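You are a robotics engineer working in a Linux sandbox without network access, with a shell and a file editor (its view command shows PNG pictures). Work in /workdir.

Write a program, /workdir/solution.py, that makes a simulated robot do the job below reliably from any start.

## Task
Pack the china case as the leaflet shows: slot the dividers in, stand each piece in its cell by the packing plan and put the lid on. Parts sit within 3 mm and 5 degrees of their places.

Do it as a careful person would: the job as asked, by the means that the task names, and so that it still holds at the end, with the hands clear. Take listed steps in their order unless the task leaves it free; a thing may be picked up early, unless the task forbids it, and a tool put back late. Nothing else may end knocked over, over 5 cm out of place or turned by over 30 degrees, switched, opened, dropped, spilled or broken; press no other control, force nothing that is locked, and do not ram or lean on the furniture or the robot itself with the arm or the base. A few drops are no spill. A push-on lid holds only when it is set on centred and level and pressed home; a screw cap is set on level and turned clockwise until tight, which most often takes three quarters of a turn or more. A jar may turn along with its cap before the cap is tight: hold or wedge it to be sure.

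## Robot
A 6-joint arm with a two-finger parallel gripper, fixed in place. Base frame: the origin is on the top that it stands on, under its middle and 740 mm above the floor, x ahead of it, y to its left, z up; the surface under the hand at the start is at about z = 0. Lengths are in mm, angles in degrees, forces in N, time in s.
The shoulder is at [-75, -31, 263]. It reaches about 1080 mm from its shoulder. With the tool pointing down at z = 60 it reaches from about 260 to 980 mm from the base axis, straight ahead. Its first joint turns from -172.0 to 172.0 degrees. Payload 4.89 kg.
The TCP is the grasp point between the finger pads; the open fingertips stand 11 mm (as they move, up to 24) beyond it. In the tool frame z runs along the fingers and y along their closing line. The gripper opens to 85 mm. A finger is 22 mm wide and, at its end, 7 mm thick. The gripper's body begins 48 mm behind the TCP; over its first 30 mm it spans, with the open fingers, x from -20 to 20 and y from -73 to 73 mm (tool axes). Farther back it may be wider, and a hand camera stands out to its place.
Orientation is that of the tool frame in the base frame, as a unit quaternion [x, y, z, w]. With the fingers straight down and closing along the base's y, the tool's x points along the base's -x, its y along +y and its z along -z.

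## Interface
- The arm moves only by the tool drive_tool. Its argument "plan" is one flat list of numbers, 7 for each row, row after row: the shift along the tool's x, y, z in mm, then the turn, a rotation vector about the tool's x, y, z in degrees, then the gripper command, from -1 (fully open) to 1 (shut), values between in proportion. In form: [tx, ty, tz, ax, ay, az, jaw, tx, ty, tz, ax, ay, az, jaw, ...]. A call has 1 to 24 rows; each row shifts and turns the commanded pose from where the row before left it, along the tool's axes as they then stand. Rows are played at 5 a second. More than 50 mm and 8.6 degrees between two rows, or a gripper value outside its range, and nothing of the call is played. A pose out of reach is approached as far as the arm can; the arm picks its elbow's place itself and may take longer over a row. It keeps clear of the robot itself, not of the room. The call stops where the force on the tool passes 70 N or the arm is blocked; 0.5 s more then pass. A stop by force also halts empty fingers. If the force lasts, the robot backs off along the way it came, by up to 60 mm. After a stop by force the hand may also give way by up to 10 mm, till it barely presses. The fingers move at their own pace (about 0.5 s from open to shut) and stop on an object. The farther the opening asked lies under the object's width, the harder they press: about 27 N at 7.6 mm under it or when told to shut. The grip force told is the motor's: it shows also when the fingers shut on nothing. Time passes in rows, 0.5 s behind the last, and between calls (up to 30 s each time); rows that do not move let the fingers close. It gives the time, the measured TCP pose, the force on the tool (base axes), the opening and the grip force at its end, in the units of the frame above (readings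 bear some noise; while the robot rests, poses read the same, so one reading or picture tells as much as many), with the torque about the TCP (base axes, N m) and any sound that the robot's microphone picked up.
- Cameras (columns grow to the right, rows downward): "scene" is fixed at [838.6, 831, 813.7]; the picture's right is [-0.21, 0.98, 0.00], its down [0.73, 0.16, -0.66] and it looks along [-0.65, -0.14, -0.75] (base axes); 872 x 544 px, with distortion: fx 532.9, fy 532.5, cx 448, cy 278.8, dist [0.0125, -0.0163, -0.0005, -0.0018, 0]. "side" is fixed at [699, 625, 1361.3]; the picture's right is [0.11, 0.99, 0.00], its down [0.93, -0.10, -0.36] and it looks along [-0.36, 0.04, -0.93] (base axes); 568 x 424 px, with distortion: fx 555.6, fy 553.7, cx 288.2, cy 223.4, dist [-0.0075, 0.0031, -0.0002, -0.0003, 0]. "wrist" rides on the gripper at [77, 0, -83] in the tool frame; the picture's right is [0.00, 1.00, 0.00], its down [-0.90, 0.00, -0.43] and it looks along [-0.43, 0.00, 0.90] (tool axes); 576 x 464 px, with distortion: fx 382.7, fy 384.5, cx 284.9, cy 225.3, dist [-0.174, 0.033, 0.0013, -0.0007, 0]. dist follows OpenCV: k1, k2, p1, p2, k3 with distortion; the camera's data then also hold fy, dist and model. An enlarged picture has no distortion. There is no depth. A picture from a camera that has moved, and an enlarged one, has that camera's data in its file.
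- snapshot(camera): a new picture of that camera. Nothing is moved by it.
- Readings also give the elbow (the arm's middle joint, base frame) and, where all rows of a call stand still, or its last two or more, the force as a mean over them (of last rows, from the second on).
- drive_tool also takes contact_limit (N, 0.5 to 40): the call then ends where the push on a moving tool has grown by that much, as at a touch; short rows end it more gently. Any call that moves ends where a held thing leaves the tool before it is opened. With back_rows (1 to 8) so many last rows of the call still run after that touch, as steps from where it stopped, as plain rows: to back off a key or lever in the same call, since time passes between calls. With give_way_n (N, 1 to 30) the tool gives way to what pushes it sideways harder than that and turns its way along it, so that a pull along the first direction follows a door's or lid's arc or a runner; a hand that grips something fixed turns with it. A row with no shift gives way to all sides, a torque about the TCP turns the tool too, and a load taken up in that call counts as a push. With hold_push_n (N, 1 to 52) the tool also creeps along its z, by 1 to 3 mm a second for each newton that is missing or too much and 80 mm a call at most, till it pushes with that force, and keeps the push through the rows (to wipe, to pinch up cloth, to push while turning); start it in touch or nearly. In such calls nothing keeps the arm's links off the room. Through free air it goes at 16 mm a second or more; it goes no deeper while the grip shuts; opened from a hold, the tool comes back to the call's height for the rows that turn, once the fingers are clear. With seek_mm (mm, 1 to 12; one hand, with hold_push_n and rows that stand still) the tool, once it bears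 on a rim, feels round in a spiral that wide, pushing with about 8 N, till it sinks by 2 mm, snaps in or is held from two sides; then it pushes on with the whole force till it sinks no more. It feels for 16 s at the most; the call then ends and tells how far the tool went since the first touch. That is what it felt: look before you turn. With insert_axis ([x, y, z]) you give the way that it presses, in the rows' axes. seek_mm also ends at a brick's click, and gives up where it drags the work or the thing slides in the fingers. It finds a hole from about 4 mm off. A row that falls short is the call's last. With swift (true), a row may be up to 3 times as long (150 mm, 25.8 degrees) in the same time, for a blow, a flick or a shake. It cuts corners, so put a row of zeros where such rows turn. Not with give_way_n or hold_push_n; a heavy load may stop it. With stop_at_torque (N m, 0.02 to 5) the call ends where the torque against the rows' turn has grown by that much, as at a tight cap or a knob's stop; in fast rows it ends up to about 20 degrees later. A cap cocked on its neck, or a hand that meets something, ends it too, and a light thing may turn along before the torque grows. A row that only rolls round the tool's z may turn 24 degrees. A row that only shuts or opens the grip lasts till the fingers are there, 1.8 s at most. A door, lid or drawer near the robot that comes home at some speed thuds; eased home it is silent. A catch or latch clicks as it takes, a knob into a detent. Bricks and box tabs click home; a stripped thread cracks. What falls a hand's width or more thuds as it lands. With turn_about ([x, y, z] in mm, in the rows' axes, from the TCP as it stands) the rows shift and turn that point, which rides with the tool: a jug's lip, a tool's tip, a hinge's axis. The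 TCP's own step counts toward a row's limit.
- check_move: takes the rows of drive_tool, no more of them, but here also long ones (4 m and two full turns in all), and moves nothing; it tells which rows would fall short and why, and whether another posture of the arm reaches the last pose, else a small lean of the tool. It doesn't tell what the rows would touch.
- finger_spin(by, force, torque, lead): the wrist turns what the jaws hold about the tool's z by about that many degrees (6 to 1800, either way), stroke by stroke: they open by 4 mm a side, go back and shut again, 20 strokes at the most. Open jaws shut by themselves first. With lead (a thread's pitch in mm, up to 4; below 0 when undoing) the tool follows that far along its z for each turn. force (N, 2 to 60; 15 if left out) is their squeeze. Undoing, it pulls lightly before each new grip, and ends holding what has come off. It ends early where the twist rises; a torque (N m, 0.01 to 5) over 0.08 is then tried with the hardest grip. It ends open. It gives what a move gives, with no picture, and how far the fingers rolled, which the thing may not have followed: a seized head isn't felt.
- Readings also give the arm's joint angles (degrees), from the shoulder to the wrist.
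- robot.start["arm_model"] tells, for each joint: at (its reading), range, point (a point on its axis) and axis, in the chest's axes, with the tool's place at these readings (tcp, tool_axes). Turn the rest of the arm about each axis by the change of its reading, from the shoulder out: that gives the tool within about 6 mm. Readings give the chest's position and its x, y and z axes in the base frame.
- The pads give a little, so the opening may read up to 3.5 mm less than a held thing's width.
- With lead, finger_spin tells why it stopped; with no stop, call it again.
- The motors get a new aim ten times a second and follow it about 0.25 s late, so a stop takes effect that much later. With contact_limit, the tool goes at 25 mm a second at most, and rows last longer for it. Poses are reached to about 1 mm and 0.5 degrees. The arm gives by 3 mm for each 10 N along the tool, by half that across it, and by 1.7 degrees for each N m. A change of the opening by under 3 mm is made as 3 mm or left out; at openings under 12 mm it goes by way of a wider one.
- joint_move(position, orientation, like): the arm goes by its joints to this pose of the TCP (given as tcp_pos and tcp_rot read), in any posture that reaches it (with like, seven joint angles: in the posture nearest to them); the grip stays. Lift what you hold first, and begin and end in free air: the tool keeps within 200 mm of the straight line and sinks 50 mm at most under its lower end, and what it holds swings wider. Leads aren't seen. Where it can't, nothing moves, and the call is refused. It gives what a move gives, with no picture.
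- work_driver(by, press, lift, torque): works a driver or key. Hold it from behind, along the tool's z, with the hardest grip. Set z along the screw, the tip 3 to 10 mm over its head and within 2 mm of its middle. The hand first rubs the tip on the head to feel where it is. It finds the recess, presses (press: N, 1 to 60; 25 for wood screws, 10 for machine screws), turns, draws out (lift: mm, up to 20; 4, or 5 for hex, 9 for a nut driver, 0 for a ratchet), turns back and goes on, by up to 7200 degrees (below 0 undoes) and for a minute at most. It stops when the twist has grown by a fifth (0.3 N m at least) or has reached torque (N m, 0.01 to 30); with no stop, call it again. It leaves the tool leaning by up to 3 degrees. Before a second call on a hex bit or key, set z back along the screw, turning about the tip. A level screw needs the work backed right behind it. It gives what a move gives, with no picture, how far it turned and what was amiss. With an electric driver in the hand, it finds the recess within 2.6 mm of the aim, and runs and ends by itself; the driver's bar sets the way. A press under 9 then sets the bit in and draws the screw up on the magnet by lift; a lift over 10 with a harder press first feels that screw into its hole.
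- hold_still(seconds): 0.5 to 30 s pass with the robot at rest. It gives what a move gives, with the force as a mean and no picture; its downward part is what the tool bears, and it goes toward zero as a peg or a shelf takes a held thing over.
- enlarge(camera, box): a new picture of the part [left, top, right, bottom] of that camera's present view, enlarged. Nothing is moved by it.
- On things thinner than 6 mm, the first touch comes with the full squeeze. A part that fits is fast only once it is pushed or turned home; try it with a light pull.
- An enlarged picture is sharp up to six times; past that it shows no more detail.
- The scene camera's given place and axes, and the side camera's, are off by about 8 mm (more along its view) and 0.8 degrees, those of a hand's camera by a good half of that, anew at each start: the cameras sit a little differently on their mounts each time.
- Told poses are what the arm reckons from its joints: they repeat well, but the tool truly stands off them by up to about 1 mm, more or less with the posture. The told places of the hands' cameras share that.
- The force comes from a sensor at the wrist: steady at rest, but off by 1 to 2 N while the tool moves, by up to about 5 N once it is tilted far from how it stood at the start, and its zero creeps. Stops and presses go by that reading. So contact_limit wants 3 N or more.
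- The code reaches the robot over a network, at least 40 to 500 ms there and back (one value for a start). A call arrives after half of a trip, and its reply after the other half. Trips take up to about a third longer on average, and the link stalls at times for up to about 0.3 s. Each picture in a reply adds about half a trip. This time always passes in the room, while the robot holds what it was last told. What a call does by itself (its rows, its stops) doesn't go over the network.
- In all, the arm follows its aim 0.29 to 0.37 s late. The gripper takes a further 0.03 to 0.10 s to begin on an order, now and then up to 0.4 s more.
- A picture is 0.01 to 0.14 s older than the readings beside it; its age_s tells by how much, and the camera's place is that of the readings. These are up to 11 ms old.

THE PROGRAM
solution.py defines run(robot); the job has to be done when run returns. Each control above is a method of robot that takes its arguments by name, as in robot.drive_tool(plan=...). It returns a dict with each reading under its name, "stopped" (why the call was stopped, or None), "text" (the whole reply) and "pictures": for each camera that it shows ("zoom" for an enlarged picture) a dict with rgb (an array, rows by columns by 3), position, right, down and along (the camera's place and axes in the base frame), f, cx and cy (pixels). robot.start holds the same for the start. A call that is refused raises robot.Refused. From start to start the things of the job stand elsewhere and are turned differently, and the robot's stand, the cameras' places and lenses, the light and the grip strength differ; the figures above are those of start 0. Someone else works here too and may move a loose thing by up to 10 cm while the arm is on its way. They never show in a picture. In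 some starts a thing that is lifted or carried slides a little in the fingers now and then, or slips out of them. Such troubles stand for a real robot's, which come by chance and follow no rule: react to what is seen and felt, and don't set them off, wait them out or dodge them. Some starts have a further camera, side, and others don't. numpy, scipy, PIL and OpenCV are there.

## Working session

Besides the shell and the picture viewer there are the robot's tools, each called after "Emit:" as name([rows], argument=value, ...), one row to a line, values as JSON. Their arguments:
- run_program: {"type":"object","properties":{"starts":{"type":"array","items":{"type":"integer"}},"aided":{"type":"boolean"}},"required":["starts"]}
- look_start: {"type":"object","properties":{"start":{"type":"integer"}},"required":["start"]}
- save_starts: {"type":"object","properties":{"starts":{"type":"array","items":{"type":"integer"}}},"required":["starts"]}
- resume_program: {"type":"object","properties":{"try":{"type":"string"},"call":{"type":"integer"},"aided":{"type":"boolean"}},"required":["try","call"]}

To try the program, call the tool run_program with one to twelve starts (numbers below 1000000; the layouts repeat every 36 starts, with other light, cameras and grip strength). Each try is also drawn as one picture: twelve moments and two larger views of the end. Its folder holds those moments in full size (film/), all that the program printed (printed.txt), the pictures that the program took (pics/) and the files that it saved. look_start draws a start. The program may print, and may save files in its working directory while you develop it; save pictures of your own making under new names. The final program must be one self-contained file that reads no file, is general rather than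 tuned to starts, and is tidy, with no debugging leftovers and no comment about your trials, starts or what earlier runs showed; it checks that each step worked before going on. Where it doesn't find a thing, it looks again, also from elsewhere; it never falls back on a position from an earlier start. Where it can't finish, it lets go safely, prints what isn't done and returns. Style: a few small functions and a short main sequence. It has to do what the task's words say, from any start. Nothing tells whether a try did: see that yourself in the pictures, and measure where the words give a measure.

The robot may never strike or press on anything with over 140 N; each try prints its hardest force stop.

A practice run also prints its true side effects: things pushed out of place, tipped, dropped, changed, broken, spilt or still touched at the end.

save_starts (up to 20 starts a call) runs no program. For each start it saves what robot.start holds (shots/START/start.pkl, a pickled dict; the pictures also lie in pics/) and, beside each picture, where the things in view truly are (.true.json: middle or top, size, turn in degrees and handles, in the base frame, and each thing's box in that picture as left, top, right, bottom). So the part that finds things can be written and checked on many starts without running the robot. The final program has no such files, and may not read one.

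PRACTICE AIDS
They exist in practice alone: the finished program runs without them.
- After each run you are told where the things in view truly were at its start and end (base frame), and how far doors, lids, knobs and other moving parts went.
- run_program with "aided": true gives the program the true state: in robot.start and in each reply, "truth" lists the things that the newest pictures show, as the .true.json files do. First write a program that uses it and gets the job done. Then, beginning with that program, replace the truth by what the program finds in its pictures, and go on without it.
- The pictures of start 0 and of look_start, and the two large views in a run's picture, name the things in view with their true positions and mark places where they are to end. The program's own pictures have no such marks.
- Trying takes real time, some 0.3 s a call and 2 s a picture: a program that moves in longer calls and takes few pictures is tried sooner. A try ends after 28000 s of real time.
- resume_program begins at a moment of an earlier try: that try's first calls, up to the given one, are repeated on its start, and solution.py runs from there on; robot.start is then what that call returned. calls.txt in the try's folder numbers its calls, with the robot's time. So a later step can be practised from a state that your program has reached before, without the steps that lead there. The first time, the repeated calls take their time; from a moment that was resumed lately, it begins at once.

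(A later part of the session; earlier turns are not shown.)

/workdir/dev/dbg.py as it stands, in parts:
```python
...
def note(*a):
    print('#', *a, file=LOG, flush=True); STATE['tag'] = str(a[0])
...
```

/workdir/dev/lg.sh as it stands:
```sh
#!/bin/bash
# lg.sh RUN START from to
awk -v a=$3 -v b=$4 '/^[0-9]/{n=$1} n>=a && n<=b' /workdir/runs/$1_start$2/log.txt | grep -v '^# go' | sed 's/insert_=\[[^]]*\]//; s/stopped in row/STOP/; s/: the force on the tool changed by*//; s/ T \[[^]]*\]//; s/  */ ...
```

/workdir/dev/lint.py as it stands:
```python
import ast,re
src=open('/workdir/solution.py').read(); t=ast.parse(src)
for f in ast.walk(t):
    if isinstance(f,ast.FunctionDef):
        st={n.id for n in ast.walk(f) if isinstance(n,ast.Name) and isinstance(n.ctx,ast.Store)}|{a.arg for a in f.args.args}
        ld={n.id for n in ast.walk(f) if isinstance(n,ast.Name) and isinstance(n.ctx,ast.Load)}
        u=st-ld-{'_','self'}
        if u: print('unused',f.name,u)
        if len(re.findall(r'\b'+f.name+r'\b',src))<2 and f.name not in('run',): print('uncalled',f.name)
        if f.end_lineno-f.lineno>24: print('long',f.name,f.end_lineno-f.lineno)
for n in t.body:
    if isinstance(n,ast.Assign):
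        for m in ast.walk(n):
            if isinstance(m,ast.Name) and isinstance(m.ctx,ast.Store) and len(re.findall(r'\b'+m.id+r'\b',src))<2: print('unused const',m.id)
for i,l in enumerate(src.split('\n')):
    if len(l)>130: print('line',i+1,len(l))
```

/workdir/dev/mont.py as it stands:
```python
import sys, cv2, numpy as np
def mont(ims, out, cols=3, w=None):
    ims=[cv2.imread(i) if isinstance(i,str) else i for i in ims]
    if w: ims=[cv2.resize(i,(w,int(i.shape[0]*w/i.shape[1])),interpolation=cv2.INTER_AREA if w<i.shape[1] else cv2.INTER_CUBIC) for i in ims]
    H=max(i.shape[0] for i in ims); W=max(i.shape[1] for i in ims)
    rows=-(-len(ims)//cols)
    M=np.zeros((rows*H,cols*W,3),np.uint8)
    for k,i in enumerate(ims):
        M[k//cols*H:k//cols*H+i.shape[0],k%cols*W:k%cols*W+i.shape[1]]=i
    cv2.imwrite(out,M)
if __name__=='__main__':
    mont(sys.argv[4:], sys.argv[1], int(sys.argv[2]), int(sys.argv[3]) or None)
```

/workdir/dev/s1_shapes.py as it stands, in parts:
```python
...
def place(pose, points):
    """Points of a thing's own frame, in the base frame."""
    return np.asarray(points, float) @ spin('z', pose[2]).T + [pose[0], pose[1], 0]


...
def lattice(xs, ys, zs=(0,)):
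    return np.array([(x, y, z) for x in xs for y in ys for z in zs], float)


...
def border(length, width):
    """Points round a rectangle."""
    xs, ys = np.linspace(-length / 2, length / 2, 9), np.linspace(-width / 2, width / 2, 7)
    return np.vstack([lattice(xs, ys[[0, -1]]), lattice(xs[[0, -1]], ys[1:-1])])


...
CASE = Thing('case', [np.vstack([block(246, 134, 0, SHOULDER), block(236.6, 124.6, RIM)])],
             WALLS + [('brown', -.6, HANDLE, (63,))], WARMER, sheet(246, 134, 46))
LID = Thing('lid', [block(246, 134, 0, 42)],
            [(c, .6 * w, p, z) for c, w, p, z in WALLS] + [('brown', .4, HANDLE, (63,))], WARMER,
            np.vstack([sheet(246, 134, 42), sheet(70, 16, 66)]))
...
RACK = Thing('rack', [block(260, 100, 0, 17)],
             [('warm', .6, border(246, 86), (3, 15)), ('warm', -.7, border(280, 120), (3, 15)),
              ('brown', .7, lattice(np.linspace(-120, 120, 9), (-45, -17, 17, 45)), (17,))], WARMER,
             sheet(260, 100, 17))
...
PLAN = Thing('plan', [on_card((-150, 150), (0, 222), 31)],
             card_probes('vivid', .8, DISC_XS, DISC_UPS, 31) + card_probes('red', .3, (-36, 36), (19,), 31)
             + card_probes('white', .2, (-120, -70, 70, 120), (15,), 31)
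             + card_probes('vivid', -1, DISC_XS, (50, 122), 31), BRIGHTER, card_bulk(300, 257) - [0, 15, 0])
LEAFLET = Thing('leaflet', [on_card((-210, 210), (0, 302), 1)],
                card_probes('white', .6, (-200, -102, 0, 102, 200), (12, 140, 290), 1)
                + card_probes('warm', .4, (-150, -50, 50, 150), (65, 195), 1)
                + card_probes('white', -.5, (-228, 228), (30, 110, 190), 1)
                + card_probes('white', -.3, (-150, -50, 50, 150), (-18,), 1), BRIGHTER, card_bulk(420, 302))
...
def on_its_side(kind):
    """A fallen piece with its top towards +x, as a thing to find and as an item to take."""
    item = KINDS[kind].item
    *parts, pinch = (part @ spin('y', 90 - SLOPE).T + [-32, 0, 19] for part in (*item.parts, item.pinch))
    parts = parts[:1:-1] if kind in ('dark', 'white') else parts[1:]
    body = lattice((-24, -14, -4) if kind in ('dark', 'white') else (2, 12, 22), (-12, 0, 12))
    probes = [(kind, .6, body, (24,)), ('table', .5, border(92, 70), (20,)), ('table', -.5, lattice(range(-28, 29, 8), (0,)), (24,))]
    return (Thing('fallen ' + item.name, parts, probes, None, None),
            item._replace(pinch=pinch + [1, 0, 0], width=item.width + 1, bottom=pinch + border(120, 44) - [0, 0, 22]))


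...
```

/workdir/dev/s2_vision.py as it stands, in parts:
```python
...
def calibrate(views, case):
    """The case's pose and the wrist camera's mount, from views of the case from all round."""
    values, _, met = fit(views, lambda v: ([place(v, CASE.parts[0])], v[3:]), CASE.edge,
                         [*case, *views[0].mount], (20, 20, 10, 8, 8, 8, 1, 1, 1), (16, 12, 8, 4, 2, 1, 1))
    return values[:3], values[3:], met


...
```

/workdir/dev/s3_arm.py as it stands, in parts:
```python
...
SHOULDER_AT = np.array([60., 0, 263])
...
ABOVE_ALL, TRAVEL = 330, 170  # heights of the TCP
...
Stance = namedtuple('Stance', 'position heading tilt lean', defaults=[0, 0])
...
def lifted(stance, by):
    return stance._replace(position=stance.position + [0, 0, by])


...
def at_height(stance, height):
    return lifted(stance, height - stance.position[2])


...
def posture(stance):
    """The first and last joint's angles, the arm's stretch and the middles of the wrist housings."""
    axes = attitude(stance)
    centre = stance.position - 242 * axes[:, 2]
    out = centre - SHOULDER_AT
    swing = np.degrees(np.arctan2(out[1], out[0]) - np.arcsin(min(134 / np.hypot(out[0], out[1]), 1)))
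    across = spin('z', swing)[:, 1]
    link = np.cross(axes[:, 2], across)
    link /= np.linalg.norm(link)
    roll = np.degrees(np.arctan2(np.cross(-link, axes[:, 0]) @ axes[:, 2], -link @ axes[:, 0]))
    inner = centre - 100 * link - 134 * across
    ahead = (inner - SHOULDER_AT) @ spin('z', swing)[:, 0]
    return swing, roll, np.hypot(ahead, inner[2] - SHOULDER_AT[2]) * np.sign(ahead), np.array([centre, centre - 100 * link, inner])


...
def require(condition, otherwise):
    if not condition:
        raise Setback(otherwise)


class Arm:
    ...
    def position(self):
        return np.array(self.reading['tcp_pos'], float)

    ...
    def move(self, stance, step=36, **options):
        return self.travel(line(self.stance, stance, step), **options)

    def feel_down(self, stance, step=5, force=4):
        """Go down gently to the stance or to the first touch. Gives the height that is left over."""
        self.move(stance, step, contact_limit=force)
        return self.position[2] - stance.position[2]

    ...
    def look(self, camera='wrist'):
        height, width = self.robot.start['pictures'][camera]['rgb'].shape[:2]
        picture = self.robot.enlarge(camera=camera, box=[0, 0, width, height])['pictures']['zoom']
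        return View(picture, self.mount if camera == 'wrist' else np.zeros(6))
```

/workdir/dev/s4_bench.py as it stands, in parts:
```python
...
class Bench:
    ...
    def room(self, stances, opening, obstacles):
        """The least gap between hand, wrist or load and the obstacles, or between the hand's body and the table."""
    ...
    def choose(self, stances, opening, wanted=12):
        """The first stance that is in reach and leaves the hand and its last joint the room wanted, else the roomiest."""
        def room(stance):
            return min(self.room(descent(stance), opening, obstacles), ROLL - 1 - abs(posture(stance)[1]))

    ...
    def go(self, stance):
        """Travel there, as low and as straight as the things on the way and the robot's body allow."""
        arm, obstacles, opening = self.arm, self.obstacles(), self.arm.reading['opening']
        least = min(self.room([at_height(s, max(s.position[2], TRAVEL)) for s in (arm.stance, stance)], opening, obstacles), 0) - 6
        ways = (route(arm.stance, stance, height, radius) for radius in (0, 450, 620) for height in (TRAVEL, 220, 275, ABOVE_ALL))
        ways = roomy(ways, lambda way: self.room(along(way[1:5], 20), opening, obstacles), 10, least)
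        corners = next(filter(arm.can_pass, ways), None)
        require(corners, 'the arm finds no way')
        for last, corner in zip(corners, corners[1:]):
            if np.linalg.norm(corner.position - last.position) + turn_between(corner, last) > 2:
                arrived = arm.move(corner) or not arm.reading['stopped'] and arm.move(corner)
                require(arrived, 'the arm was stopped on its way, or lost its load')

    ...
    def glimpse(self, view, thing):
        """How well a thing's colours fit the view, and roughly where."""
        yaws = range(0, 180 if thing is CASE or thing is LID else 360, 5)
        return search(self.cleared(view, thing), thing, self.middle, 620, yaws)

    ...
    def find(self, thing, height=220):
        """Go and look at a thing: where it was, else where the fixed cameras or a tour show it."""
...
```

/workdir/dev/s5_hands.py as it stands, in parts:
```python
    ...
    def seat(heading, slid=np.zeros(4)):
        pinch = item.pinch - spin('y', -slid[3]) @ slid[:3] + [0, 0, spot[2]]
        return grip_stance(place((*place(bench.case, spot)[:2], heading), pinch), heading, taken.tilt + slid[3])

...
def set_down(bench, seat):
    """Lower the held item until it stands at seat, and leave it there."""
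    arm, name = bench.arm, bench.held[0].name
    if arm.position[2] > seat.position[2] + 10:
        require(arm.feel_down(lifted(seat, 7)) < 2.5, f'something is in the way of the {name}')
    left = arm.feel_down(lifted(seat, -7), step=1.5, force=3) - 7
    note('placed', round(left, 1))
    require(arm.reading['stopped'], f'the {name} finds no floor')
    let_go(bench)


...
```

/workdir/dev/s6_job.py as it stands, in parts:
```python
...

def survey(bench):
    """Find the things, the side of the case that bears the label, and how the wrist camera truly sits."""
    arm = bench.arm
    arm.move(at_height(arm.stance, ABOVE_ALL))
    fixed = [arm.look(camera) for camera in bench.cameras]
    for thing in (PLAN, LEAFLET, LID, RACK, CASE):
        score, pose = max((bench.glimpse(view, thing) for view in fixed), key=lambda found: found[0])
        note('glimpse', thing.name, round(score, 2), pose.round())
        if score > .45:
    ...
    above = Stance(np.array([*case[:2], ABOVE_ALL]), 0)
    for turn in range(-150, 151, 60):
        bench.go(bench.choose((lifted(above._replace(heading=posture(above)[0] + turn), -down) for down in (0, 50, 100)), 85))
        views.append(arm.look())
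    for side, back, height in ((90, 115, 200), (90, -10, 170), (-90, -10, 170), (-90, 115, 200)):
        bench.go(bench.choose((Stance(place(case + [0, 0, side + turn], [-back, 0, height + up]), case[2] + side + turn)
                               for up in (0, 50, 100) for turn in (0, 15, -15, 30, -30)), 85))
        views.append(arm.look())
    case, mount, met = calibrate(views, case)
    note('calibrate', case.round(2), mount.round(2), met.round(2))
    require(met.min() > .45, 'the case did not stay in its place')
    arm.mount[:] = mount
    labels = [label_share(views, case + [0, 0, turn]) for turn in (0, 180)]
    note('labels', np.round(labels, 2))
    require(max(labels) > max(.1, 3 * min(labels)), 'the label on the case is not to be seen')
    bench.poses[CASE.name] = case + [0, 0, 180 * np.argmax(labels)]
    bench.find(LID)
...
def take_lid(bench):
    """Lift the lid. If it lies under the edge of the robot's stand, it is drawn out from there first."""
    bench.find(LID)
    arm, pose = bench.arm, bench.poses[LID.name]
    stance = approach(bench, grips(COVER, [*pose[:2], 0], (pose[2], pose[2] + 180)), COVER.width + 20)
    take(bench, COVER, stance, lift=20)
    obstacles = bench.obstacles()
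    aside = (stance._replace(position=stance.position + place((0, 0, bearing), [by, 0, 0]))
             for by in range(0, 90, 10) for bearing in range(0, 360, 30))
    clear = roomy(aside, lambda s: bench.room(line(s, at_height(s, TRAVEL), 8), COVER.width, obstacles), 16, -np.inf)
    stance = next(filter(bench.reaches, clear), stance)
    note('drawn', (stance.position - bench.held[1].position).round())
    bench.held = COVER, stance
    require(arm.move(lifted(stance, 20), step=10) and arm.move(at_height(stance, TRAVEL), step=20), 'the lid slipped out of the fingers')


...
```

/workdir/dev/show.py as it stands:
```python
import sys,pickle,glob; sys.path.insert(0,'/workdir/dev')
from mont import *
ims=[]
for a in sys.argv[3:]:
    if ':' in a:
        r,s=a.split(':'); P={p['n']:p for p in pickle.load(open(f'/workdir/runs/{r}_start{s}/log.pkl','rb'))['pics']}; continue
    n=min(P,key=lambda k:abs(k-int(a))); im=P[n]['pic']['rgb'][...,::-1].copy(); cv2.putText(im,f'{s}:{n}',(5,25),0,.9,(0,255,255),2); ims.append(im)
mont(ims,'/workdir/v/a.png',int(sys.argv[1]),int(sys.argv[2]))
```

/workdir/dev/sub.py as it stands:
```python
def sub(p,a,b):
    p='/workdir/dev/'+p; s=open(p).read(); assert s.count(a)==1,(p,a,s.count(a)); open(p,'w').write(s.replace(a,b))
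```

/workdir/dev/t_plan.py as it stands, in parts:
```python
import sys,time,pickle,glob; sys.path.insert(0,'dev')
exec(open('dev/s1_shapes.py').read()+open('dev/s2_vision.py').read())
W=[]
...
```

```bash
cd /workdir; python3 - <<'E'
exec(open('/workdir/dev/sub.py').read())
sub('s5_hands.py','''    left = arm.feel_down(lifted(seat, -7), step=1.5, force=3) - 7
    note('placed', round(left, 1))
''','''    arm.feel_down(lifted(seat, -7), step=1.5, force=3)
    note('placed', round(arm.position[2] - seat.position[2], 1))
''')
sub('s6_job.py','''    require(arm.move(lifted(stance, 20), step=10) and arm.move(at_height(stance, TRAVEL), step=20), 'the lid slipped out of the fingers')
''','''    still_held = arm.move(lifted(stance, 20), step=10) and arm.move(at_height(stance, TRAVEL), step=20)
    require(still_held, 'the lid slipped out of the fingers')
''')
s=open('/workdir/dev/s6_job.py').read()
a=s.index('def survey(bench):'); b=s.index('    case, mount, met = calibrate')
new='''def views_of_case(bench):
    """Six views of the case from above, turning all round, and four of its long sides."""
    case, stops = bench.case, []
    above = Stance(np.array([*case[:2], ABOVE_ALL]), 0)
    for turn in range(-150, 151, 60):
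        stops.append([lifted(above._replace(heading=posture(above)[0] + turn), -down) for down in (0, 50, 100)])
    for side, back, height in ((90, 115, 200), (90, -10, 170), (-90, -10, 170), (-90, 115, 200)):
        stops.append([Stance(place(case + [0, 0, side + turn], [-back, 0, height + up]), case[2] + side + turn)
                      for up in (0, 50, 100) for turn in (0, 15, -15, 30, -30)])
    for stances in stops:
        bench.go(bench.choose(stances, 85))
        yield bench.arm.look()


def survey(bench):
    """Find the things, the side of the case that bears the label, and how the wrist camera truly sits."""
    arm = bench.arm
    arm.move(at_height(arm.stance, ABOVE_ALL))
    fixed = [arm.look(camera) for camera in bench.cameras]
    for thing in (PLAN, LEAFLET, LID, RACK, CASE):
        score, pose = max((bench.glimpse(view, thing) for view in fixed), key=lambda found: found[0])
        note('glimpse', thing.name, round(score, 2), pose.round())
        if score > .45:
            bench.poses[thing.name] = pose
    bench.find(CASE, ABOVE_ALL)
    views = list(views_of_case(bench))
'''
s=s[:a]+new+s[b:]
s=s.replace("case, mount, met = calibrate(views, case)","case, mount, met = calibrate(views, bench.case)")
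open('/workdir/dev/s6_job.py','w').write(s)
sub('s1_shapes.py','''    probes = [(kind, .6, body, (24,)), ('table', .5, border(92, 70), (20,)), ('table', -.5, lattice(range(-28, 29, 8), (0,)), (24,))]
''','''    probes = [(kind, .6, body, (24,)), ('table', .5, border(92, 70), (20,)),
              ('table', -.5, lattice(range(-28, 29, 8), (0,)), (24,))]
''')
sub('s3_arm.py','''    return swing, roll, np.hypot(ahead, inner[2] - SHOULDER_AT[2]) * np.sign(ahead), np.array([centre, centre - 100 * link, inner])
''','''    stretch = np.hypot(ahead, inner[2] - SHOULDER_AT[2]) * np.sign(ahead)
    return swing, roll, stretch, np.array([centre, centre - 100 * link, inner])
''')
sub('s4_bench.py','''        least = min(self.room([at_height(s, max(s.position[2], TRAVEL)) for s in (arm.stance, stance)], opening, obstacles), 0) - 6
''','''        ends = [at_height(s, max(s.position[2], TRAVEL)) for s in (arm.stance, stance)]
        least = min(self.room(ends, opening, obstacles), 0) - 6
''')
E
dev/build.sh; python3 dev/lint.py; dev/build.sh dbg
```

```text
1349 solution.py
long fit 29
1419 solution.py
```

Emit:
run_program(starts=[1011,1012,2020,2037,2039,2041,3024,3040,3046,3049,3026,3029], aided=true)

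```text
start 1011: the program ran to its end; ended at 695 s after 545 calls; force stops 0; side effects: none; picture: runs/031_start1011/film.png
truly, at the start (base frame, mm): china case middle [590.0, -160.0, 25.0], turned 41.0 degrees; long divider middle [549.0, 143.0, 26.0], turned -52.0 degrees; short divider middle [449.0, 157.0, 26.0], turned -52.0 degrees; short divider middle [539.0, 43.0, 26.0], turned -52.0 degrees; short divider middle [521.0, 122.0, 26.0], turned -52.0 degrees; egg cup middle [895.0, -209.0, 31.0], turned -78.0 degrees; egg cup middle [808.0, -639.0, 31.0], turned 176.0 degrees; egg cup middle [723.0, -529.0, 31.0], turned 168.0 degrees; egg cup middle [1055.0, -330.0, 31.0], turned -158.0 degrees; cordial cup middle [795.0, -394.0, 32.0], turned 42.0 degrees; cordial cup middle [814.0, -496.0, 32.0], turned -75.0 degrees; salt shaker middle [915.0, -486.0, 33.0], turned 41.0 degrees; pepper shaker middle [762.0, -328.0, 33.0], turned 115.0 degrees; china case lid middle [375.0, -41.0, 33.0], turned -21.0 degrees; divider rack middle [521.0, 122.0, 9.0], turned -52.0 degrees
truly, at the end (base frame, mm): china case middle [592.0, -160.0, 25.0], turned 42.0 degrees; long divider middle [592.0, -160.0, 29.0], turned -138.0 degrees; short divider middle [551.0, -196.0, 29.0], turned 132.0 degrees; short divider middle [634.0, -122.0, 29.0], turned 132.0 degrees; short divider middle [593.0, -159.0, 29.0], turned 132.0 degrees; egg cup middle [637.0, -83.0, 39.0], turned -124.0 degrees; egg cup middle [510.0, -194.0, 39.0], turned 142.0 degrees; egg cup middle [595.0, -120.0, 39.0], turned 132.0 degrees; egg cup middle [589.0, -200.0, 39.0], turned -152.0 degrees; cordial cup middle [632.0, -162.0, 40.0], turned -3.0 degrees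; cordial cup middle [548.0, -235.0, 40.0], turned -110.0 degrees; salt shaker middle [674.0, -124.0, 41.0], turned -24.0 degrees; pepper shaker middle [554.0, -156.0, 41.0], turned 70.0 degrees; china case lid middle [593.0, -159.0, 73.0], turned 42.0 degrees; divider rack middle [522.0, 122.0, 9.0], turned -52.0 degrees; leaflet middle [738.0, 197.0, 133.0], turned -44.0 degrees

start 1012: the program ran to its end; ended at 706 s after 545 calls; force stops 0; side effects: none; picture: runs/031_start1012/film.png
truly, at the start (base frame, mm): china case middle [390.0, -418.0, 25.0], turned 3.0 degrees; long divider middle [508.0, -150.0, 26.0], turned -83.0 degrees; short divider middle [430.0, -86.0, 26.0], turned -83.0 degrees; short divider middle [447.0, -231.0, 26.0], turned -83.0 degrees; short divider middle [473.0, -154.0, 26.0], turned -83.0 degrees; egg cup middle [328.0, -787.0, 31.0], turned -23.0 degrees; egg cup middle [246.0, -894.0, 31.0], turned -26.0 degrees; egg cup middle [200.0, -493.0, 31.0], turned 171.0 degrees; egg cup middle [222.0, -755.0, 31.0], turned -16.0 degrees; cordial cup middle [181.0, -597.0, 32.0], turned 111.0 degrees; cordial cup middle [85.0, -439.0, 32.0], turned 77.0 degrees; salt shaker middle [548.0, -567.0, 33.0], turned -85.0 degrees; pepper shaker middle [278.0, -603.0, 33.0], turned 154.0 degrees; china case lid middle [311.0, -147.0, 33.0], turned -95.0 degrees
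truly, at the end (base frame, mm): china case middle [391.0, -418.0, 25.0], turned 3.0 degrees; long divider middle [391.0, -419.0, 29.0], turned 3.0 degrees; short divider middle [335.0, -421.0, 29.0], turned 93.0 degrees; short divider middle [447.0, -415.0, 29.0], turned -87.0 degrees; short divider middle [391.0, -418.0, 29.0], turned 93.0 degrees; egg cup middle [473.0, -387.0, 39.0], turned -59.0 degrees; egg cup middle [306.0, -395.0, 39.0], turned -60.0 degrees; egg cup middle [365.0, -448.0, 39.0], turned -154.0 degrees; egg cup middle [418.0, -390.0, 39.0], turned -52.0 degrees; cordial cup middle [308.0, -450.0, 40.0], turned 146.0 degrees; cordial cup middle [421.0, -444.0, 40.0], turned 33.0 degrees; salt shaker middle [476.0, -442.0, 41.0], turned -130.0 degrees; pepper shaker middle [362.0, -392.0, 41.0], turned 116.0 degrees; china case lid middle [391.0, -417.0, 73.0], turned -177.0 degrees; leaflet middle [663.0, -270.0, 133.0], turned -90.0 degrees; divider rack middle [473.0, -154.0, 9.0], turned -83.0 degrees

start 2020: the program ran to its end; ended at 758 s after 554 calls; force stops 0; side effects: none; picture: runs/031_start2020/film.png
truly, at the start (base frame, mm): china case middle [390.0, -418.0, 25.0], turned 3.0 degrees; long divider middle [508.0, -150.0, 26.0], turned -83.0 degrees; short divider middle [430.0, -86.0, 26.0], turned -83.0 degrees; short divider middle [447.0, -231.0, 26.0], turned -83.0 degrees; short divider middle [473.0, -154.0, 26.0], turned -83.0 degrees; egg cup middle [328.0, -787.0, 31.0], turned -23.0 degrees; egg cup middle [246.0, -894.0, 31.0], turned -26.0 degrees; egg cup middle [200.0, -493.0, 31.0], turned 171.0 degrees; egg cup middle [222.0, -755.0, 31.0], turned -16.0 degrees; cordial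 cup middle [181.0, -597.0, 32.0], turned 111.0 degrees; cordial cup middle [85.0, -439.0, 32.0], turned 77.0 degrees; salt shaker middle [548.0, -567.0, 33.0], turned -85.0 degrees; pepper shaker middle [278.0, -603.0, 33.0], turned 154.0 degrees; china case lid middle [311.0, -147.0, 33.0], turned -95.0 degrees
truly, at the end (base frame, mm): china case middle [390.0, -418.0, 25.0], turned 3.0 degrees; long divider middle [390.0, -419.0, 29.0], turned 3.0 degrees; short divider middle [334.0, -421.0, 29.0], turned 93.0 degrees; short divider middle [446.0, -415.0, 29.0], turned -87.0 degrees; short divider middle [389.0, -418.0, 29.0], turned 93.0 degrees; egg cup middle [472.0, -385.0, 39.0], turned 22.0 degrees; egg cup middle [305.0, -394.0, 39.0], turned -61.0 degrees; egg cup middle [363.0, -449.0, 39.0], turned 120.0 degrees; egg cup middle [417.0, -389.0, 39.0], turned -61.0 degrees; cordial cup middle [307.0, -451.0, 40.0], turned 146.0 degrees; cordial cup middle [419.0, -445.0, 40.0], turned 33.0 degrees; salt shaker middle [475.0, -443.0, 41.0], turned -130.0 degrees; pepper shaker middle [361.0, -392.0, 41.0], turned 118.0 degrees; china case lid middle [390.0, -419.0, 73.0], turned -177.0 degrees; leaflet middle [663.0, -270.0, 133.0], turned -90.0 degrees; divider rack middle [473.0, -154.0, 9.0], turned -83.0 degrees

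start 2037: the program ran to its end; ended at 616 s after 526 calls; force stops 0; side effects: none; picture: runs/031_start2037/film.png
truly, at the start (base frame, mm): china case middle [514.0, -196.0, 25.0], turned -34.0 degrees; long divider middle [510.0, 113.0, 26.0], turned -53.0 degrees; short divider middle [410.0, 129.0, 26.0], turned -53.0 degrees; short divider middle [499.0, 13.0, 26.0], turned -53.0 degrees; short divider middle [482.0, 92.0, 26.0], turned -53.0 degrees; egg cup middle [501.0, -381.0, 31.0], turned 157.0 degrees; egg cup middle [849.0, -423.0, 31.0], turned 18.0 degrees; egg cup middle [813.0, -170.0, 31.0], turned 163.0 degrees; egg cup middle [741.0, -379.0, 31.0], turned -96.0 degrees; cordial cup middle [810.0, -330.0, 32.0], turned 140.0 degrees; cordial cup middle [700.0, -275.0, 32.0], turned 56.0 degrees; salt shaker middle [761.0, -238.0, 33.0], turned -166.0 degrees; pepper shaker middle [743.0, -126.0, 33.0], turned -147.0 degrees; china case lid middle [264.0, -98.0, 33.0], turned 30.0 degrees; leaflet middle [652.0, 200.0, 133.0], turned -43.0 degrees; divider rack middle [482.0, 92.0, 9.0], turned -53.0 degrees
truly, at the end (base frame, mm): china case middle [514.0, -196.0, 25.0], turned -34.0 degrees; long divider middle [514.0, -196.0, 29.0], turned 146.0 degrees; short divider middle [468.0, -165.0, 29.0], turned -124.0 degrees; short divider middle [560.0, -228.0, 29.0], turned -124.0 degrees; short divider middle [514.0, -196.0, 29.0], turned -125.0 degrees; egg cup middle [461.0, -127.0, 39.0], turned -158.0 degrees; egg cup middle [600.0, -221.0, 39.0], turned 63.0 degrees; egg cup middle [553.0, -190.0, 39.0], turned -152.0 degrees; egg cup middle [475.0, -204.0, 39.0], turned -50.0 degrees; cordial cup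 middle [521.0, -234.0, 40.0], turned 95.0 degrees; cordial cup middle [428.0, -172.0, 40.0], turned 11.0 degrees; salt shaker middle [567.0, -267.0, 41.0], turned 149.0 degrees; pepper shaker middle [506.0, -156.0, 41.0], turned -102.0 degrees; china case lid middle [514.0, -196.0, 73.0], turned -34.0 degrees; divider rack middle [482.0, 92.0, 9.0], turned -53.0 degrees

start 2039: the program ran to its end; ended at 651 s after 517 calls; force stops 0; side effects: none; picture: runs/031_start2039/film.png
truly, at the start (base frame, mm): china case middle [548.0, -309.0, 25.0], turned 107.0 degrees; long divider middle [567.0, 49.0, 26.0], turned -48.0 degrees; short divider middle [466.0, 57.0, 26.0], turned -48.0 degrees; short divider middle [563.0, -52.0, 26.0], turned -48.0 degrees; short divider middle [541.0, 26.0, 26.0], turned -48.0 degrees; egg cup middle [746.0, -264.0, 31.0], turned -2.0 degrees; egg cup middle [883.0, -301.0, 31.0], turned -52.0 degrees; egg cup middle [988.0, -428.0, 31.0], turned 28.0 degrees; egg cup middle [859.0, -404.0, 31.0], turned 63.0 degrees; cordial cup middle [698.0, -492.0, 32.0], turned -79.0 degrees; cordial cup middle [822.0, -545.0, 32.0], turned -118.0 degrees; salt shaker middle [797.0, -353.0, 33.0], turned 104.0 degrees; pepper shaker middle [704.0, -149.0, 33.0], turned -171.0 degrees; china case lid middle [385.0, -52.0, 33.0], turned -41.0 degrees
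truly, at the end (base frame, mm): china case middle [548.0, -309.0, 25.0], turned 107.0 degrees; long divider middle [548.0, -309.0, 29.0], turned -73.0 degrees; short divider middle [565.0, -362.0, 29.0], turned 17.0 degrees; short divider middle [532.0, -256.0, 29.0], turned 17.0 degrees; short divider middle [548.0, -309.0, 29.0], turned 17.0 degrees; egg cup middle [547.0, -396.0, 39.0], turned 43.0 degrees; egg cup middle [496.0, -237.0, 39.0], turned -7.0 degrees; egg cup middle [584.0, -327.0, 39.0], turned 86.0 degrees; egg cup middle [513.0, -290.0, 39.0], turned 106.0 degrees; cordial cup middle [599.0, -381.0, 40.0], turned -34.0 degrees; cordial cup middle [567.0, -273.0, 40.0], turned -62.0 degrees; salt shaker middle [550.0, -220.0, 41.0], turned 149.0 degrees; pepper shaker middle [530.0, -344.0, 41.0], turned -126.0 degrees; china case lid middle [548.0, -310.0, 73.0], turned -73.0 degrees

start 2041: the program ran to its end; ended at 809 s after 692 calls; force stops 0; side effects: none; picture: runs/031_start2041/film.png
truly, at the start (base frame, mm): china case middle [617.0, -220.0, 25.0], turned -45.0 degrees; long divider middle [484.0, 96.0, 26.0], turned -44.0 degrees; short divider middle [383.0, 95.0, 26.0], turned -44.0 degrees; short divider middle [489.0, -5.0, 26.0], turned -44.0 degrees; short divider middle [460.0, 70.0, 26.0], turned -44.0 degrees; egg cup middle [867.0, -324.0, 31.0], turned 91.0 degrees; egg cup middle [564.0, -547.0, 31.0], turned -166.0 degrees; egg cup middle [695.0, -597.0, 31.0], turned -112.0 degrees; egg cup middle [534.0, -472.0, 31.0], turned 14.0 degrees; cordial cup middle [741.0, -453.0, 32.0], turned -88.0 degrees; cordial cup middle [540.0, -354.0, 32.0], turned 1.0 degrees; salt shaker middle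 [930.0, -573.0, 33.0], turned -45.0 degrees; pepper shaker middle [1010.0, -379.0, 33.0], turned -92.0 degrees; china case lid middle [347.0, -84.0, 33.0], turned -51.0 degrees
truly, at the end (base frame, mm): china case middle [619.0, -219.0, 25.0], turned -45.0 degrees; long divider middle [619.0, -219.0, 29.0], turned -45.0 degrees; short divider middle [580.0, -180.0, 29.0], turned 45.0 degrees; short divider middle [658.0, -258.0, 29.0], turned 45.0 degrees; short divider middle [619.0, -220.0, 29.0], turned 45.0 degrees; egg cup middle [696.0, -260.0, 39.0], turned 135.0 degrees; egg cup middle [580.0, -141.0, 39.0], turned -122.0 degrees; egg cup middle [579.0, -219.0, 39.0], turned -68.0 degrees; egg cup middle [658.0, -220.0, 39.0], turned -50.0 degrees; cordial cup middle [617.0, -259.0, 40.0], turned -133.0 degrees; cordial cup middle [539.0, -179.0, 40.0], turned -39.0 degrees; salt shaker middle [658.0, -299.0, 41.0], turned -31.0 degrees; pepper shaker middle [618.0, -180.0, 41.0], turned -78.0 degrees; china case lid middle [619.0, -220.0, 73.0], turned 135.0 degrees; leaflet middle [698.0, 100.0, 133.0], turned -50.0 degrees

start 3024: the program ran to its end; ended at 644 s after 568 calls; force stops 0; side effects: none; picture: runs/031_start3024/film.png
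truly, at the start (base frame, mm): china case middle [216.0, 609.0, 25.0], turned 21.0 degrees; long divider middle [-112.0, 492.0, 26.0], turned 47.0 degrees; short divider middle [-110.0, 391.0, 26.0], turned 47.0 degrees; short divider middle [-11.0, 499.0, 26.0], turned 47.0 degrees; short divider middle [-86.0, 469.0, 26.0], turned 47.0 degrees; egg cup middle [431.0, 762.0, 31.0], turned -52.0 degrees; egg cup middle [463.0, 902.0, 31.0], turned -154.0 degrees; egg cup middle [390.0, 708.0, 31.0], turned 134.0 degrees; egg cup middle [311.0, 931.0, 31.0], turned -59.0 degrees; cordial cup middle [354.0, 818.0, 32.0], turned -110.0 degrees; cordial cup middle [529.0, 834.0, 32.0], turned -7.0 degrees; salt shaker middle [65.0, 776.0, 33.0], turned -26.0 degrees; pepper shaker middle [176.0, 841.0, 33.0], turned 147.0 degrees; china case lid middle [93.0, 326.0, 33.0], turned 53.0 degrees; divider rack middle [-86.0, 469.0, 9.0], turned 47.0 degrees; leaflet middle [-183.0, 749.0, 133.0], turned 45.0 degrees
truly, at the end (base frame, mm): china case middle [216.0, 609.0, 25.0], turned 21.0 degrees; long divider middle [216.0, 609.0, 29.0], turned 21.0 degrees; short divider middle [165.0, 588.0, 29.0], turned 111.0 degrees; short divider middle [269.0, 629.0, 29.0], turned 111.0 degrees; short divider middle [217.0, 608.0, 29.0], turned 111.0 degrees; egg cup middle [128.0, 604.0, 39.0], turned -97.0 degrees; egg cup middle [284.0, 666.0, 39.0], turned -73.0 degrees; egg cup middle [233.0, 644.0, 39.0], turned 89.0 degrees; egg cup middle [199.0, 571.0, 39.0], turned -127.0 degrees; cordial cup middle [252.0, 592.0, 40.0], turned -64.0 degrees; cordial cup middle [147.0, 553.0, 40.0], turned 42.0 degrees; salt shaker middle [305.0, 613.0, 41.0], turned 20.0 degrees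; pepper shaker middle [179.0, 625.0, 41.0], turned -168.0 degrees; china case lid middle [216.0, 608.0, 73.0], turned 21.0 degrees

start 3040: the program ran to its end; ended at 693 s after 517 calls; force stops 0; side effects: none; picture: runs/031_start3040/film.png
truly, at the start (base frame, mm): china case middle [585.0, -261.0, 25.0], turned -179.0 degrees; long divider middle [854.0, -426.0, 26.0], turned 155.0 degrees; short divider middle [950.0, -393.0, 26.0], turned 155.0 degrees; short divider middle [817.0, -332.0, 26.0], turned 155.0 degrees; short divider middle [869.0, -394.0, 26.0], turned 155.0 degrees; egg cup middle [652.0, -142.0, 31.0], turned 159.0 degrees; egg cup middle [323.0, -311.0, 31.0], turned -99.0 degrees; egg cup middle [188.0, -274.0, 31.0], turned -117.0 degrees; egg cup middle [447.0, -454.0, 31.0], turned 136.0 degrees; cordial cup middle [478.0, -100.0, 32.0], turned -175.0 degrees; cordial cup middle [250.0, -17.0, 32.0], turned -59.0 degrees; salt shaker middle [251.0, -397.0, 33.0], turned 39.0 degrees; pepper shaker middle [137.0, -370.0, 33.0], turned 164.0 degrees; china case lid middle [901.0, -99.0, 33.0], turned 176.0 degrees
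truly, at the end (base frame, mm): china case middle [586.0, -261.0, 25.0], turned -179.0 degrees; long divider middle [587.0, -261.0, 29.0], turned -179.0 degrees; short divider middle [530.0, -262.0, 29.0], turned 91.0 degrees; short divider middle [642.0, -260.0, 29.0], turned 91.0 degrees; short divider middle [586.0, -261.0, 29.0], turned 91.0 degrees; egg cup middle [502.0, -290.0, 39.0], turned 115.0 degrees; egg cup middle [669.0, -288.0, 39.0], turned -53.0 degrees; egg cup middle [558.0, -289.0, 39.0], turned -74.0 degrees; egg cup middle [614.0, -233.0, 39.0], turned -180.0 degrees; cordial cup middle [669.0, -233.0, 40.0], turned -130.0 degrees; salt shaker middle [501.0, -235.0, 41.0], turned 84.0 degrees; pepper shaker middle [614.0, -289.0, 41.0], turned 120.0 degrees; china case lid middle [586.0, -261.0, 73.0], turned -179.0 degrees; divider rack middle [869.0, -394.0, 9.0], turned 155.0 degrees

start 3046: the program ran to its end; ended at 790 s after 564 calls; force stops 0; side effects: none; picture: runs/031_start3046/film.png
truly, at the start (base frame, mm): china case middle [691.0, 165.0, 25.0], turned -46.0 degrees; long divider middle [929.0, 245.0, 26.0], turned -148.0 degrees; short divider middle [955.0, 343.0, 26.0], turned -148.0 degrees; short divider middle [830.0, 267.0, 26.0], turned -148.0 degrees; short divider middle [911.0, 275.0, 26.0], turned -148.0 degrees; egg cup middle [420.0, 38.0, 31.0], turned -50.0 degrees; egg cup middle [423.0, -299.0, 31.0], turned -105.0 degrees; egg cup middle [229.0, -64.0, 31.0], turned -80.0 degrees; egg cup middle [330.0, 68.0, 31.0], turned 75.0 degrees; cordial cup middle [499.0, -59.0, 32.0], turned -91.0 degrees; cordial cup middle [552.0, 112.0, 32.0], turned 47.0 degrees; salt shaker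 middle [272.0, -158.0, 33.0], turned -37.0 degrees; pepper shaker middle [589.0, 24.0, 33.0], turned -45.0 degrees; china case lid middle [768.0, 462.0, 33.0], turned -161.0 degrees; packing plan middle [647.0, -137.0, 113.0], turned -141.0 degrees
truly, at the end (base frame, mm): china case middle [692.0, 165.0, 25.0], turned -46.0 degrees; long divider middle [692.0, 165.0, 29.0], turned 134.0 degrees; short divider middle [731.0, 124.0, 29.0], turned -136.0 degrees; short divider middle [653.0, 205.0, 29.0], turned -136.0 degrees; short divider middle [691.0, 165.0, 29.0], turned -136.0 degrees; egg cup middle [653.0, 245.0, 39.0], turned -95.0 degrees; egg cup middle [769.0, 124.0, 39.0], turned -100.0 degrees; egg cup middle [652.0, 165.0, 39.0], turned -96.0 degrees; egg cup middle [731.0, 164.0, 39.0], turned 122.0 degrees; cordial cup middle [612.0, 208.0, 40.0], turned -137.0 degrees; cordial cup middle [691.0, 126.0, 40.0], turned 1.0 degrees; salt shaker middle [730.0, 85.0, 41.0], turned -42.0 degrees; pepper shaker middle [692.0, 204.0, 41.0], turned -1.0 degrees; china case lid middle [692.0, 165.0, 73.0], turned 134.0 degrees; packing plan middle [647.0, -137.0, 113.0], turned -141.0 degrees; leaflet middle [987.0, 62.0, 133.0], turned -135.0 degrees

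start 3049: the program ran to its end; ended at 1029 s after 805 calls; force stops 0; side effects: none; picture: runs/031_start3049/film.png
truly, at the start (base frame, mm): china case middle [617.0, -220.0, 25.0], turned -45.0 degrees; long divider middle [484.0, 96.0, 26.0], turned -44.0 degrees; short divider middle [383.0, 95.0, 26.0], turned -44.0 degrees; short divider middle [489.0, -5.0, 26.0], turned -44.0 degrees; short divider middle [460.0, 70.0, 26.0], turned -44.0 degrees; egg cup middle [867.0, -324.0, 31.0], turned 91.0 degrees; egg cup middle [565.0, -547.0, 31.0], turned -166.0 degrees; egg cup middle [695.0, -597.0, 31.0], turned -112.0 degrees; egg cup middle [534.0, -472.0, 31.0], turned 14.0 degrees; cordial cup middle [741.0, -453.0, 32.0], turned -88.0 degrees; cordial cup middle [540.0, -354.0, 32.0], turned 1.0 degrees; salt shaker middle [930.0, -573.0, 33.0], turned -45.0 degrees; pepper shaker middle [1010.0, -379.0, 33.0], turned -92.0 degrees; china case lid middle [347.0, -84.0, 33.0], turned -51.0 degrees; leaflet middle [698.0, 100.0, 133.0], turned -50.0 degrees; divider rack middle [460.0, 70.0, 9.0], turned -44.0 degrees
truly, at the end (base frame, mm): china case middle [617.0, -220.0, 25.0], turned -45.0 degrees; long divider middle [618.0, -220.0, 29.0], turned 135.0 degrees; short divider middle [578.0, -181.0, 29.0], turned 45.0 degrees; short divider middle [658.0, -260.0, 29.0], turned 45.0 degrees; short divider middle [618.0, -219.0, 29.0], turned 45.0 degrees; egg cup middle [696.0, -261.0, 39.0], turned 135.0 degrees; egg cup middle [579.0, -142.0, 39.0], turned -121.0 degrees; egg cup middle [578.0, -221.0, 39.0], turned -68.0 degrees; egg cup middle [657.0, -220.0, 39.0], turned -31.0 degrees; cordial cup middle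 [618.0, -260.0, 40.0], turned -132.0 degrees; cordial cup middle [538.0, -180.0, 40.0], turned -45.0 degrees; salt shaker middle [657.0, -298.0, 41.0], turned 44.0 degrees; pepper shaker middle [618.0, -180.0, 41.0], turned -77.0 degrees; china case lid middle [618.0, -220.0, 73.0], turned 135.0 degrees; leaflet middle [698.0, 100.0, 133.0], turned -50.0 degrees

start 3026: the program ran to its end; ended at 1074 s after 1179 calls; force stops 0; side effects: none; picture: runs/031_start3026/film.png
truly, at the start (base frame, mm): china case middle [503.0, -250.0, 25.0], turned -138.0 degrees; long divider middle [470.0, 36.0, 26.0], turned -64.0 degrees; short divider middle [375.0, 70.0, 26.0], turned -64.0 degrees; short divider middle [440.0, -61.0, 26.0], turned -64.0 degrees; short divider middle [439.0, 20.0, 26.0], turned -64.0 degrees; egg cup middle [656.0, -286.0, 31.0], turned 64.0 degrees; egg cup middle [652.0, -556.0, 31.0], turned 36.0 degrees; egg cup middle [554.0, -402.0, 31.0], turned 121.0 degrees; egg cup middle [837.0, -555.0, 31.0], turned 27.0 degrees; cordial cup middle [611.0, -507.0, 32.0], turned -47.0 degrees; cordial cup middle [896.0, -451.0, 32.0], turned -5.0 degrees; salt shaker middle [796.0, -443.0, 33.0], turned -133.0 degrees; pepper shaker middle [713.0, -217.0, 33.0], turned -24.0 degrees; china case lid middle [264.0, -170.0, 33.0], turned -38.0 degrees; leaflet middle [672.0, 110.0, 133.0], turned -47.0 degrees; divider rack middle [439.0, 20.0, 9.0], turned -64.0 degrees
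truly, at the end (base frame, mm): china case middle [501.0, -252.0, 25.0], turned -137.0 degrees; long divider middle [501.0, -252.0, 29.0], turned -137.0 degrees; short divider middle [542.0, -214.0, 29.0], turned 133.0 degrees; short divider middle [501.0, -252.0, 29.0], turned 133.0 degrees; short divider middle [369.0, 42.0, 19.0], turned 41.0 degrees; egg cup middle [656.0, -286.0, 31.0], turned 64.0 degrees; egg cup middle [652.0, -556.0, 31.0], turned 36.0 degrees; egg cup middle [554.0, -402.0, 31.0], turned 121.0 degrees; egg cup middle [837.0, -555.0, 31.0], turned 27.0 degrees; cordial cup middle [611.0, -507.0, 32.0], turned -47.0 degrees; cordial cup middle [896.0, -451.0, 32.0], turned -5.0 degrees; salt shaker middle [796.0, -443.0, 33.0], turned -133.0 degrees; pepper shaker middle [713.0, -217.0, 33.0], turned -24.0 degrees; china case lid middle [264.0, -170.0, 33.0], turned -38.0 degrees
Stopped, as the fallen short divider is not to be seen. Not done: short divider, yellow egg cup, yellow egg cup, blue egg cup, blue egg cup, pepper shaker, salt shaker, cordial cup, cordial cup, lid.

start 3029: the program ran to its end; ended at 722 s after 559 calls; force stops 0; side effects: none; picture: runs/031_start3029/film.png
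truly, at the start (base frame, mm): china case middle [577.0, -242.0, 25.0], turned -160.0 degrees; long divider middle [552.0, 106.0, 26.0], turned -71.0 degrees; short divider middle [462.0, 152.0, 26.0], turned -71.0 degrees; short divider middle [509.0, 14.0, 26.0], turned -71.0 degrees; short divider middle [519.0, 94.0, 26.0], turned -71.0 degrees; egg cup middle [746.0, -344.0, 31.0], turned 4.0 degrees; egg cup middle [899.0, -210.0, 31.0], turned -112.0 degrees; egg cup middle [822.0, -395.0, 31.0], turned 115.0 degrees; egg cup middle [916.0, -486.0, 31.0], turned -2.0 degrees; cordial cup middle [999.0, -427.0, 32.0], turned -76.0 degrees; cordial cup middle [917.0, -314.0, 32.0], turned 97.0 degrees; salt shaker middle [575.0, -481.0, 33.0], turned -141.0 degrees; pepper shaker middle [800.0, -156.0, 33.0], turned 63.0 degrees; china case lid middle [315.0, -120.0, 33.0], turned -28.0 degrees; leaflet middle [768.0, 159.0, 133.0], turned -46.0 degrees; divider rack middle [519.0, 94.0, 9.0], turned -71.0 degrees
truly, at the end (base frame, mm): china case middle [576.0, -243.0, 25.0], turned -159.0 degrees; long divider middle [576.0, -243.0, 29.0], turned -159.0 degrees; short divider middle [628.0, -224.0, 29.0], turned -69.0 degrees; short divider middle [576.0, -243.0, 29.0], turned -69.0 degrees; short divider middle [523.0, -263.0, 29.0], turned -69.0 degrees; egg cup middle [507.0, -297.0, 39.0], turned -41.0 degrees; egg cup middle [664.0, -239.0, 39.0], turned -67.0 degrees; egg cup middle [558.0, -278.0, 39.0], turned 159.0 degrees; egg cup middle [592.0, -206.0, 39.0], turned 30.0 degrees; cordial cup middle [644.0, -187.0, 40.0], turned -11.0 degrees; cordial cup middle [540.0, -226.0, 40.0], turned 112.0 degrees; salt shaker middle [488.0, -245.0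, 41.0], turned 174.0 degrees; pepper shaker middle [611.0, -260.0, 41.0], turned 108.0 degrees; china case lid middle [575.0, -243.0, 73.0], turned 21.0 degrees
```

```bash
cd /workdir; python3 dev/ver.py 031; grep -c "out of reach\|Traceback" runs/031*/log.txt | grep -v ":0"
```

```text
1011 n8+4 piece 2.5 div 1.6 lid 1.4 z73 tilt 0 | 
1012 n8+4 piece 1.5 div 1.0 lid 1.0 z73 tilt 0 | 
2020 n8+4 piece 1.7 div 1.0 lid 1.0 z73 tilt 0 | 250:yellow egg cup is no longer there
2037 n8+4 piece 1.6 div 0.8 lid 0.0 z73 tilt 0 | 
2039 n8+4 piece 1.9 div 0.8 lid 1.0 z73 tilt 0 | 
2041 n8+4 piece 2.6 div 1.0 lid 1.0 z73 tilt 0 | 134:short divider does not go into its slots; 290:yellow egg cup SLIP
3024 n8+4 piece 2.0 div 1.6 lid 1.0 z73 tilt 0 | 83:long divider SLIP
3026 n8+4 piece 422.9 div 318.8 lid 250.8 z33 tilt 90 | 166:arm was stopped on its way, or lost its load; 347:fallen short divider is not to be seen; 482:fallen short divider is not to be seen; 621:fallen short divider is not to be seen; 760:fallen short divider is not to be seen; 894:fallen short divider is not to be seen
3029 n8+4 piece 2.3 div 1.1 lid 1.0 z73 tilt 0 | 275:yellow egg cup is no longer there
3040 n8+4 piece 1.5 div 1.0 lid 0.0 z73 tilt 0 | 
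3046 n8+4 piece 2.5 div 1.0 lid 0.0 z73 tilt 0 | 545:lid is not home
3049 n8+4 piece 2.0 div 1.5 lid 1.0 z73 tilt 0 | 121:short divider SLIP; 448:salt shaker SLIP; 522:thing is in the way at the salt shaker
```

```bash
cd /workdir; dev/lg.sh 031 3026 158 176 150 | grep -v "r1 "; echo; dev/lg.sh 031 2041 122 135 170; echo;  dev/lg.sh 031 3046 530 564 150 | grep -v "r1 "; python3 dev/show.py 2 640 031:3026 171 176
```

```text
158 t192 r2 [426.8 35.1 98.3] h117.1 F [-0.2, -0.4, 1.4] o 19.6 
160 t195 r9 contact=4 [427.4 35.6 48.7] h117.1 F [0.5, -0.5, 0.6] o 19.6 
# gripped short divider
162 t198 r7 [427.5 34.8 169.7] h117.1 F [0.0, -0.4, -0.4] o 0.0 
166 t199 r22 [429. 29.7 169.7] h114.1 F [0.3, -0.6, -0.4] o 0.0 STOP 1: the held thing left the tool; th 
# SETBACK the arm was stopped on its way, or lost its load
173 t205 r4 [429. 30.1 279.9] h114.0 F [0.2, 0.1, -0.5] o 85.1 
174 pic wrist 

122 pic wrist | short divider [-18.5 0.4 -22.6] yaw 0 tilt 4
# still [-0.09 -0.02 0.03] [0.9]
# slid short divider [-1.5 0. -0. -0. ] 0.75 0
124 t133 r2 [ 591.9 -166.7 169.1] h44.5 F [0.4, -0.3, -0.3] o 3.9 | short divider [-18.5 -0.4 -24.1] yaw 0 tilt 6
125 t136 r13 contact=4 [ 592.1 -166.7 106.2] h44.5 F [0.0, 0.2, 0.0] o 3.9 | short divider [-18.7 -0.3 -24.2] yaw 0 tilt 6
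126 t137 r2 [ 592.1 -166.7 105. ] h44.7 F [0.4, 0.0, 0.0] o 3.9 | short divider [-19.4 0.5 -23. ] yaw 0 tilt 6
127 t138 r2 [ 592.1 -167.3 104.8] h44.9 F [0.4, 0.2, -0.2] o 3.9 | short divider [-18.2 0.3 -23.8] yaw 0 tilt 7
128 t141 r24 contact=3 [ 592.8 -167.1 90.8] h44.9 F [0.5, -0.1, -0.1] o 3.9 STOP 9 | short divider [-18.9 0.6 -23.8] yaw 0 tilt 6
129 t146 r24 hold_pu=3.5 [ 591.1 -167.9 84. ] h44.3 F [-3.5, -3.3, 3.6] o 3.9 | short divider [-18.5 -0.2 -24. ] yaw -0 tilt 7
130 t147 r18 contact=3 [ 591. -167.8 83.7] h44.3 F [-2.7, -1.2, 1.4] o 3.9 STOP 3 | short divider [-18.5 -0.4 -23.7] yaw -0 tilt 7
# wiggled 1 32.7
131 t153 r24 hold_pu=3.5 [ 592.1 -167.1 75.8] h44.8 F [-0.3, -0.8, 0.3] o 3.9 | short divider [-19.1 0.8 -23.8] yaw 0 tilt 7
132 t154 r14 contact=3 [ 591.9 -166.8 72.5] h44.8 F [1.5, 0.5, -1.0] o 3.9 STOP 4 | short divider [-19.2 0.4 -23.5] yaw 0 tilt 7
# wiggled 1.6 21.5
133 t160 r24 hold_pu=3.5 [ 591.9 -167.9 71.8] h44.7 F [-2.9, -2.3, 2.7] o 3.9 | short divider [-19.1 0.5 -23.8] yaw 0 tilt 6
134 t161 r12 contact=3 [ 591.9 -167.8 71.7] h44.7 F [0.3, 0.0, 0.6] o 3.9 STOP 3 | short divider [-19.2 0.4 -23.7] yaw 0 tilt 6
# wiggled 2.4 20.7
# seated 20.7
# SETBACK the short divider does not go into its slots
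135 t162 r1 [ 592.1 -167.5 71.9] h44.7 F [-1.8, -3.1, 0.8] o 3.9 | short divider [-19.5 0.3 -23.9] yaw 0 tilt 6

530 pic wrist | china case lid [ -0.5 0.5 -34.9] yaw -0 tilt 0
# slid lid [ 0.2 -0. 0. -0.1] 0.58 0
533 t745 r9 contact=4 [691.9 165. 130.4] h-45.9 F [-0.1, 0.0, -0.8] o 16.1 | china case lid [ 0.1 0.1 -35.4] yaw -0 tilt 0
534 t746 r2 [691.9 164.9 129.7] h-46.3 F [0.1, -0.5, -1.0] o 16.1 | china case lid [ -0. 0.1 -34.7] yaw 0 tilt 0
535 t748 r2 [691.3 164.1 130.1] h-46.2 F [0.0, -0.2, -1.0] o 16.1 | china case lid [ -0.1 -0.3 -35.1] yaw 0 tilt 1
536 t751 r13 contact=3 [692.2 165.5 108.3] h-46.0 F [0.0, -0.4, -1.6] o 16.1 STOP 13 | china case lid [ 0.2 -0.5 -35.3] yaw 0 tilt 0
# seated 0.3
538 t754 r4 [692. 165.4 169.8] h-46.2 F [0.2, -0.9, -0.5] o 36.3 
543 t760 r8 contact=8 [692.1 164.5 136.1] h-46.2 F [-0.6, -0.2, 0.4] o 0.0 | china case lid [ -0.4 0.3 -63.1] yaw 0 tilt 0
544 t763 r11 contact=10 [691.7 164.2 132.9] h-46.1 F [0.2, 0.2, 2.6] o 0.0 STOP 10 | china case lid [ -0.4 0.8 -59.9] yaw 0 tilt 0
545 t764 r2 [691.7 164.4 166.8] h-46.1 F [0.5, -0.3, -0.3] o 0.0 
# pressed 2.9
# SETBACK the lid is not home
551 t771 r4 [691.2 165.1 280.3] h-46.2 F [-0.3, -0.1, -0.3] o 85.1 
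552 pic wrist 
556 t776 r3 [692.1 165.1 174.8] h-46.2 F [-0.1, -0.3, 1.0] o 0.0 
557 t779 r8 contact=8 [691.9 164.2 136.4] h-46.2 F [0.0, 0.0, 0.6] o 0.0 | china case lid [ -0.5 0.6 -63.4] yaw 0 tilt 0
558 t782 r11 contact=10 [692.1 164.1 129.9] h-46.2 F [0.2, -0.9, 7.1] o 0.0 | china case lid [ -0.7 0.6 -56.9] yaw 0 tilt 0
559 t784 r3 [691.1 165.4 166.6] h-46.2 F [0.5, -0.1, -0.6] o 0.0 
# pressed -0.1
563 t790 r5 [690.6 165. 329.8] h-46.2 F [0.3, -0.6, -0.2] o 85.1 
# cpu 22
564 pic scene 
# final [('china case', [692.0, 165.0, 25.0], -46.0, 0), ('long divider', [692.0, 165.0, 29.0], 134.0, 0), ('short divider', [731.0, 124.0, 29.0], -13
```

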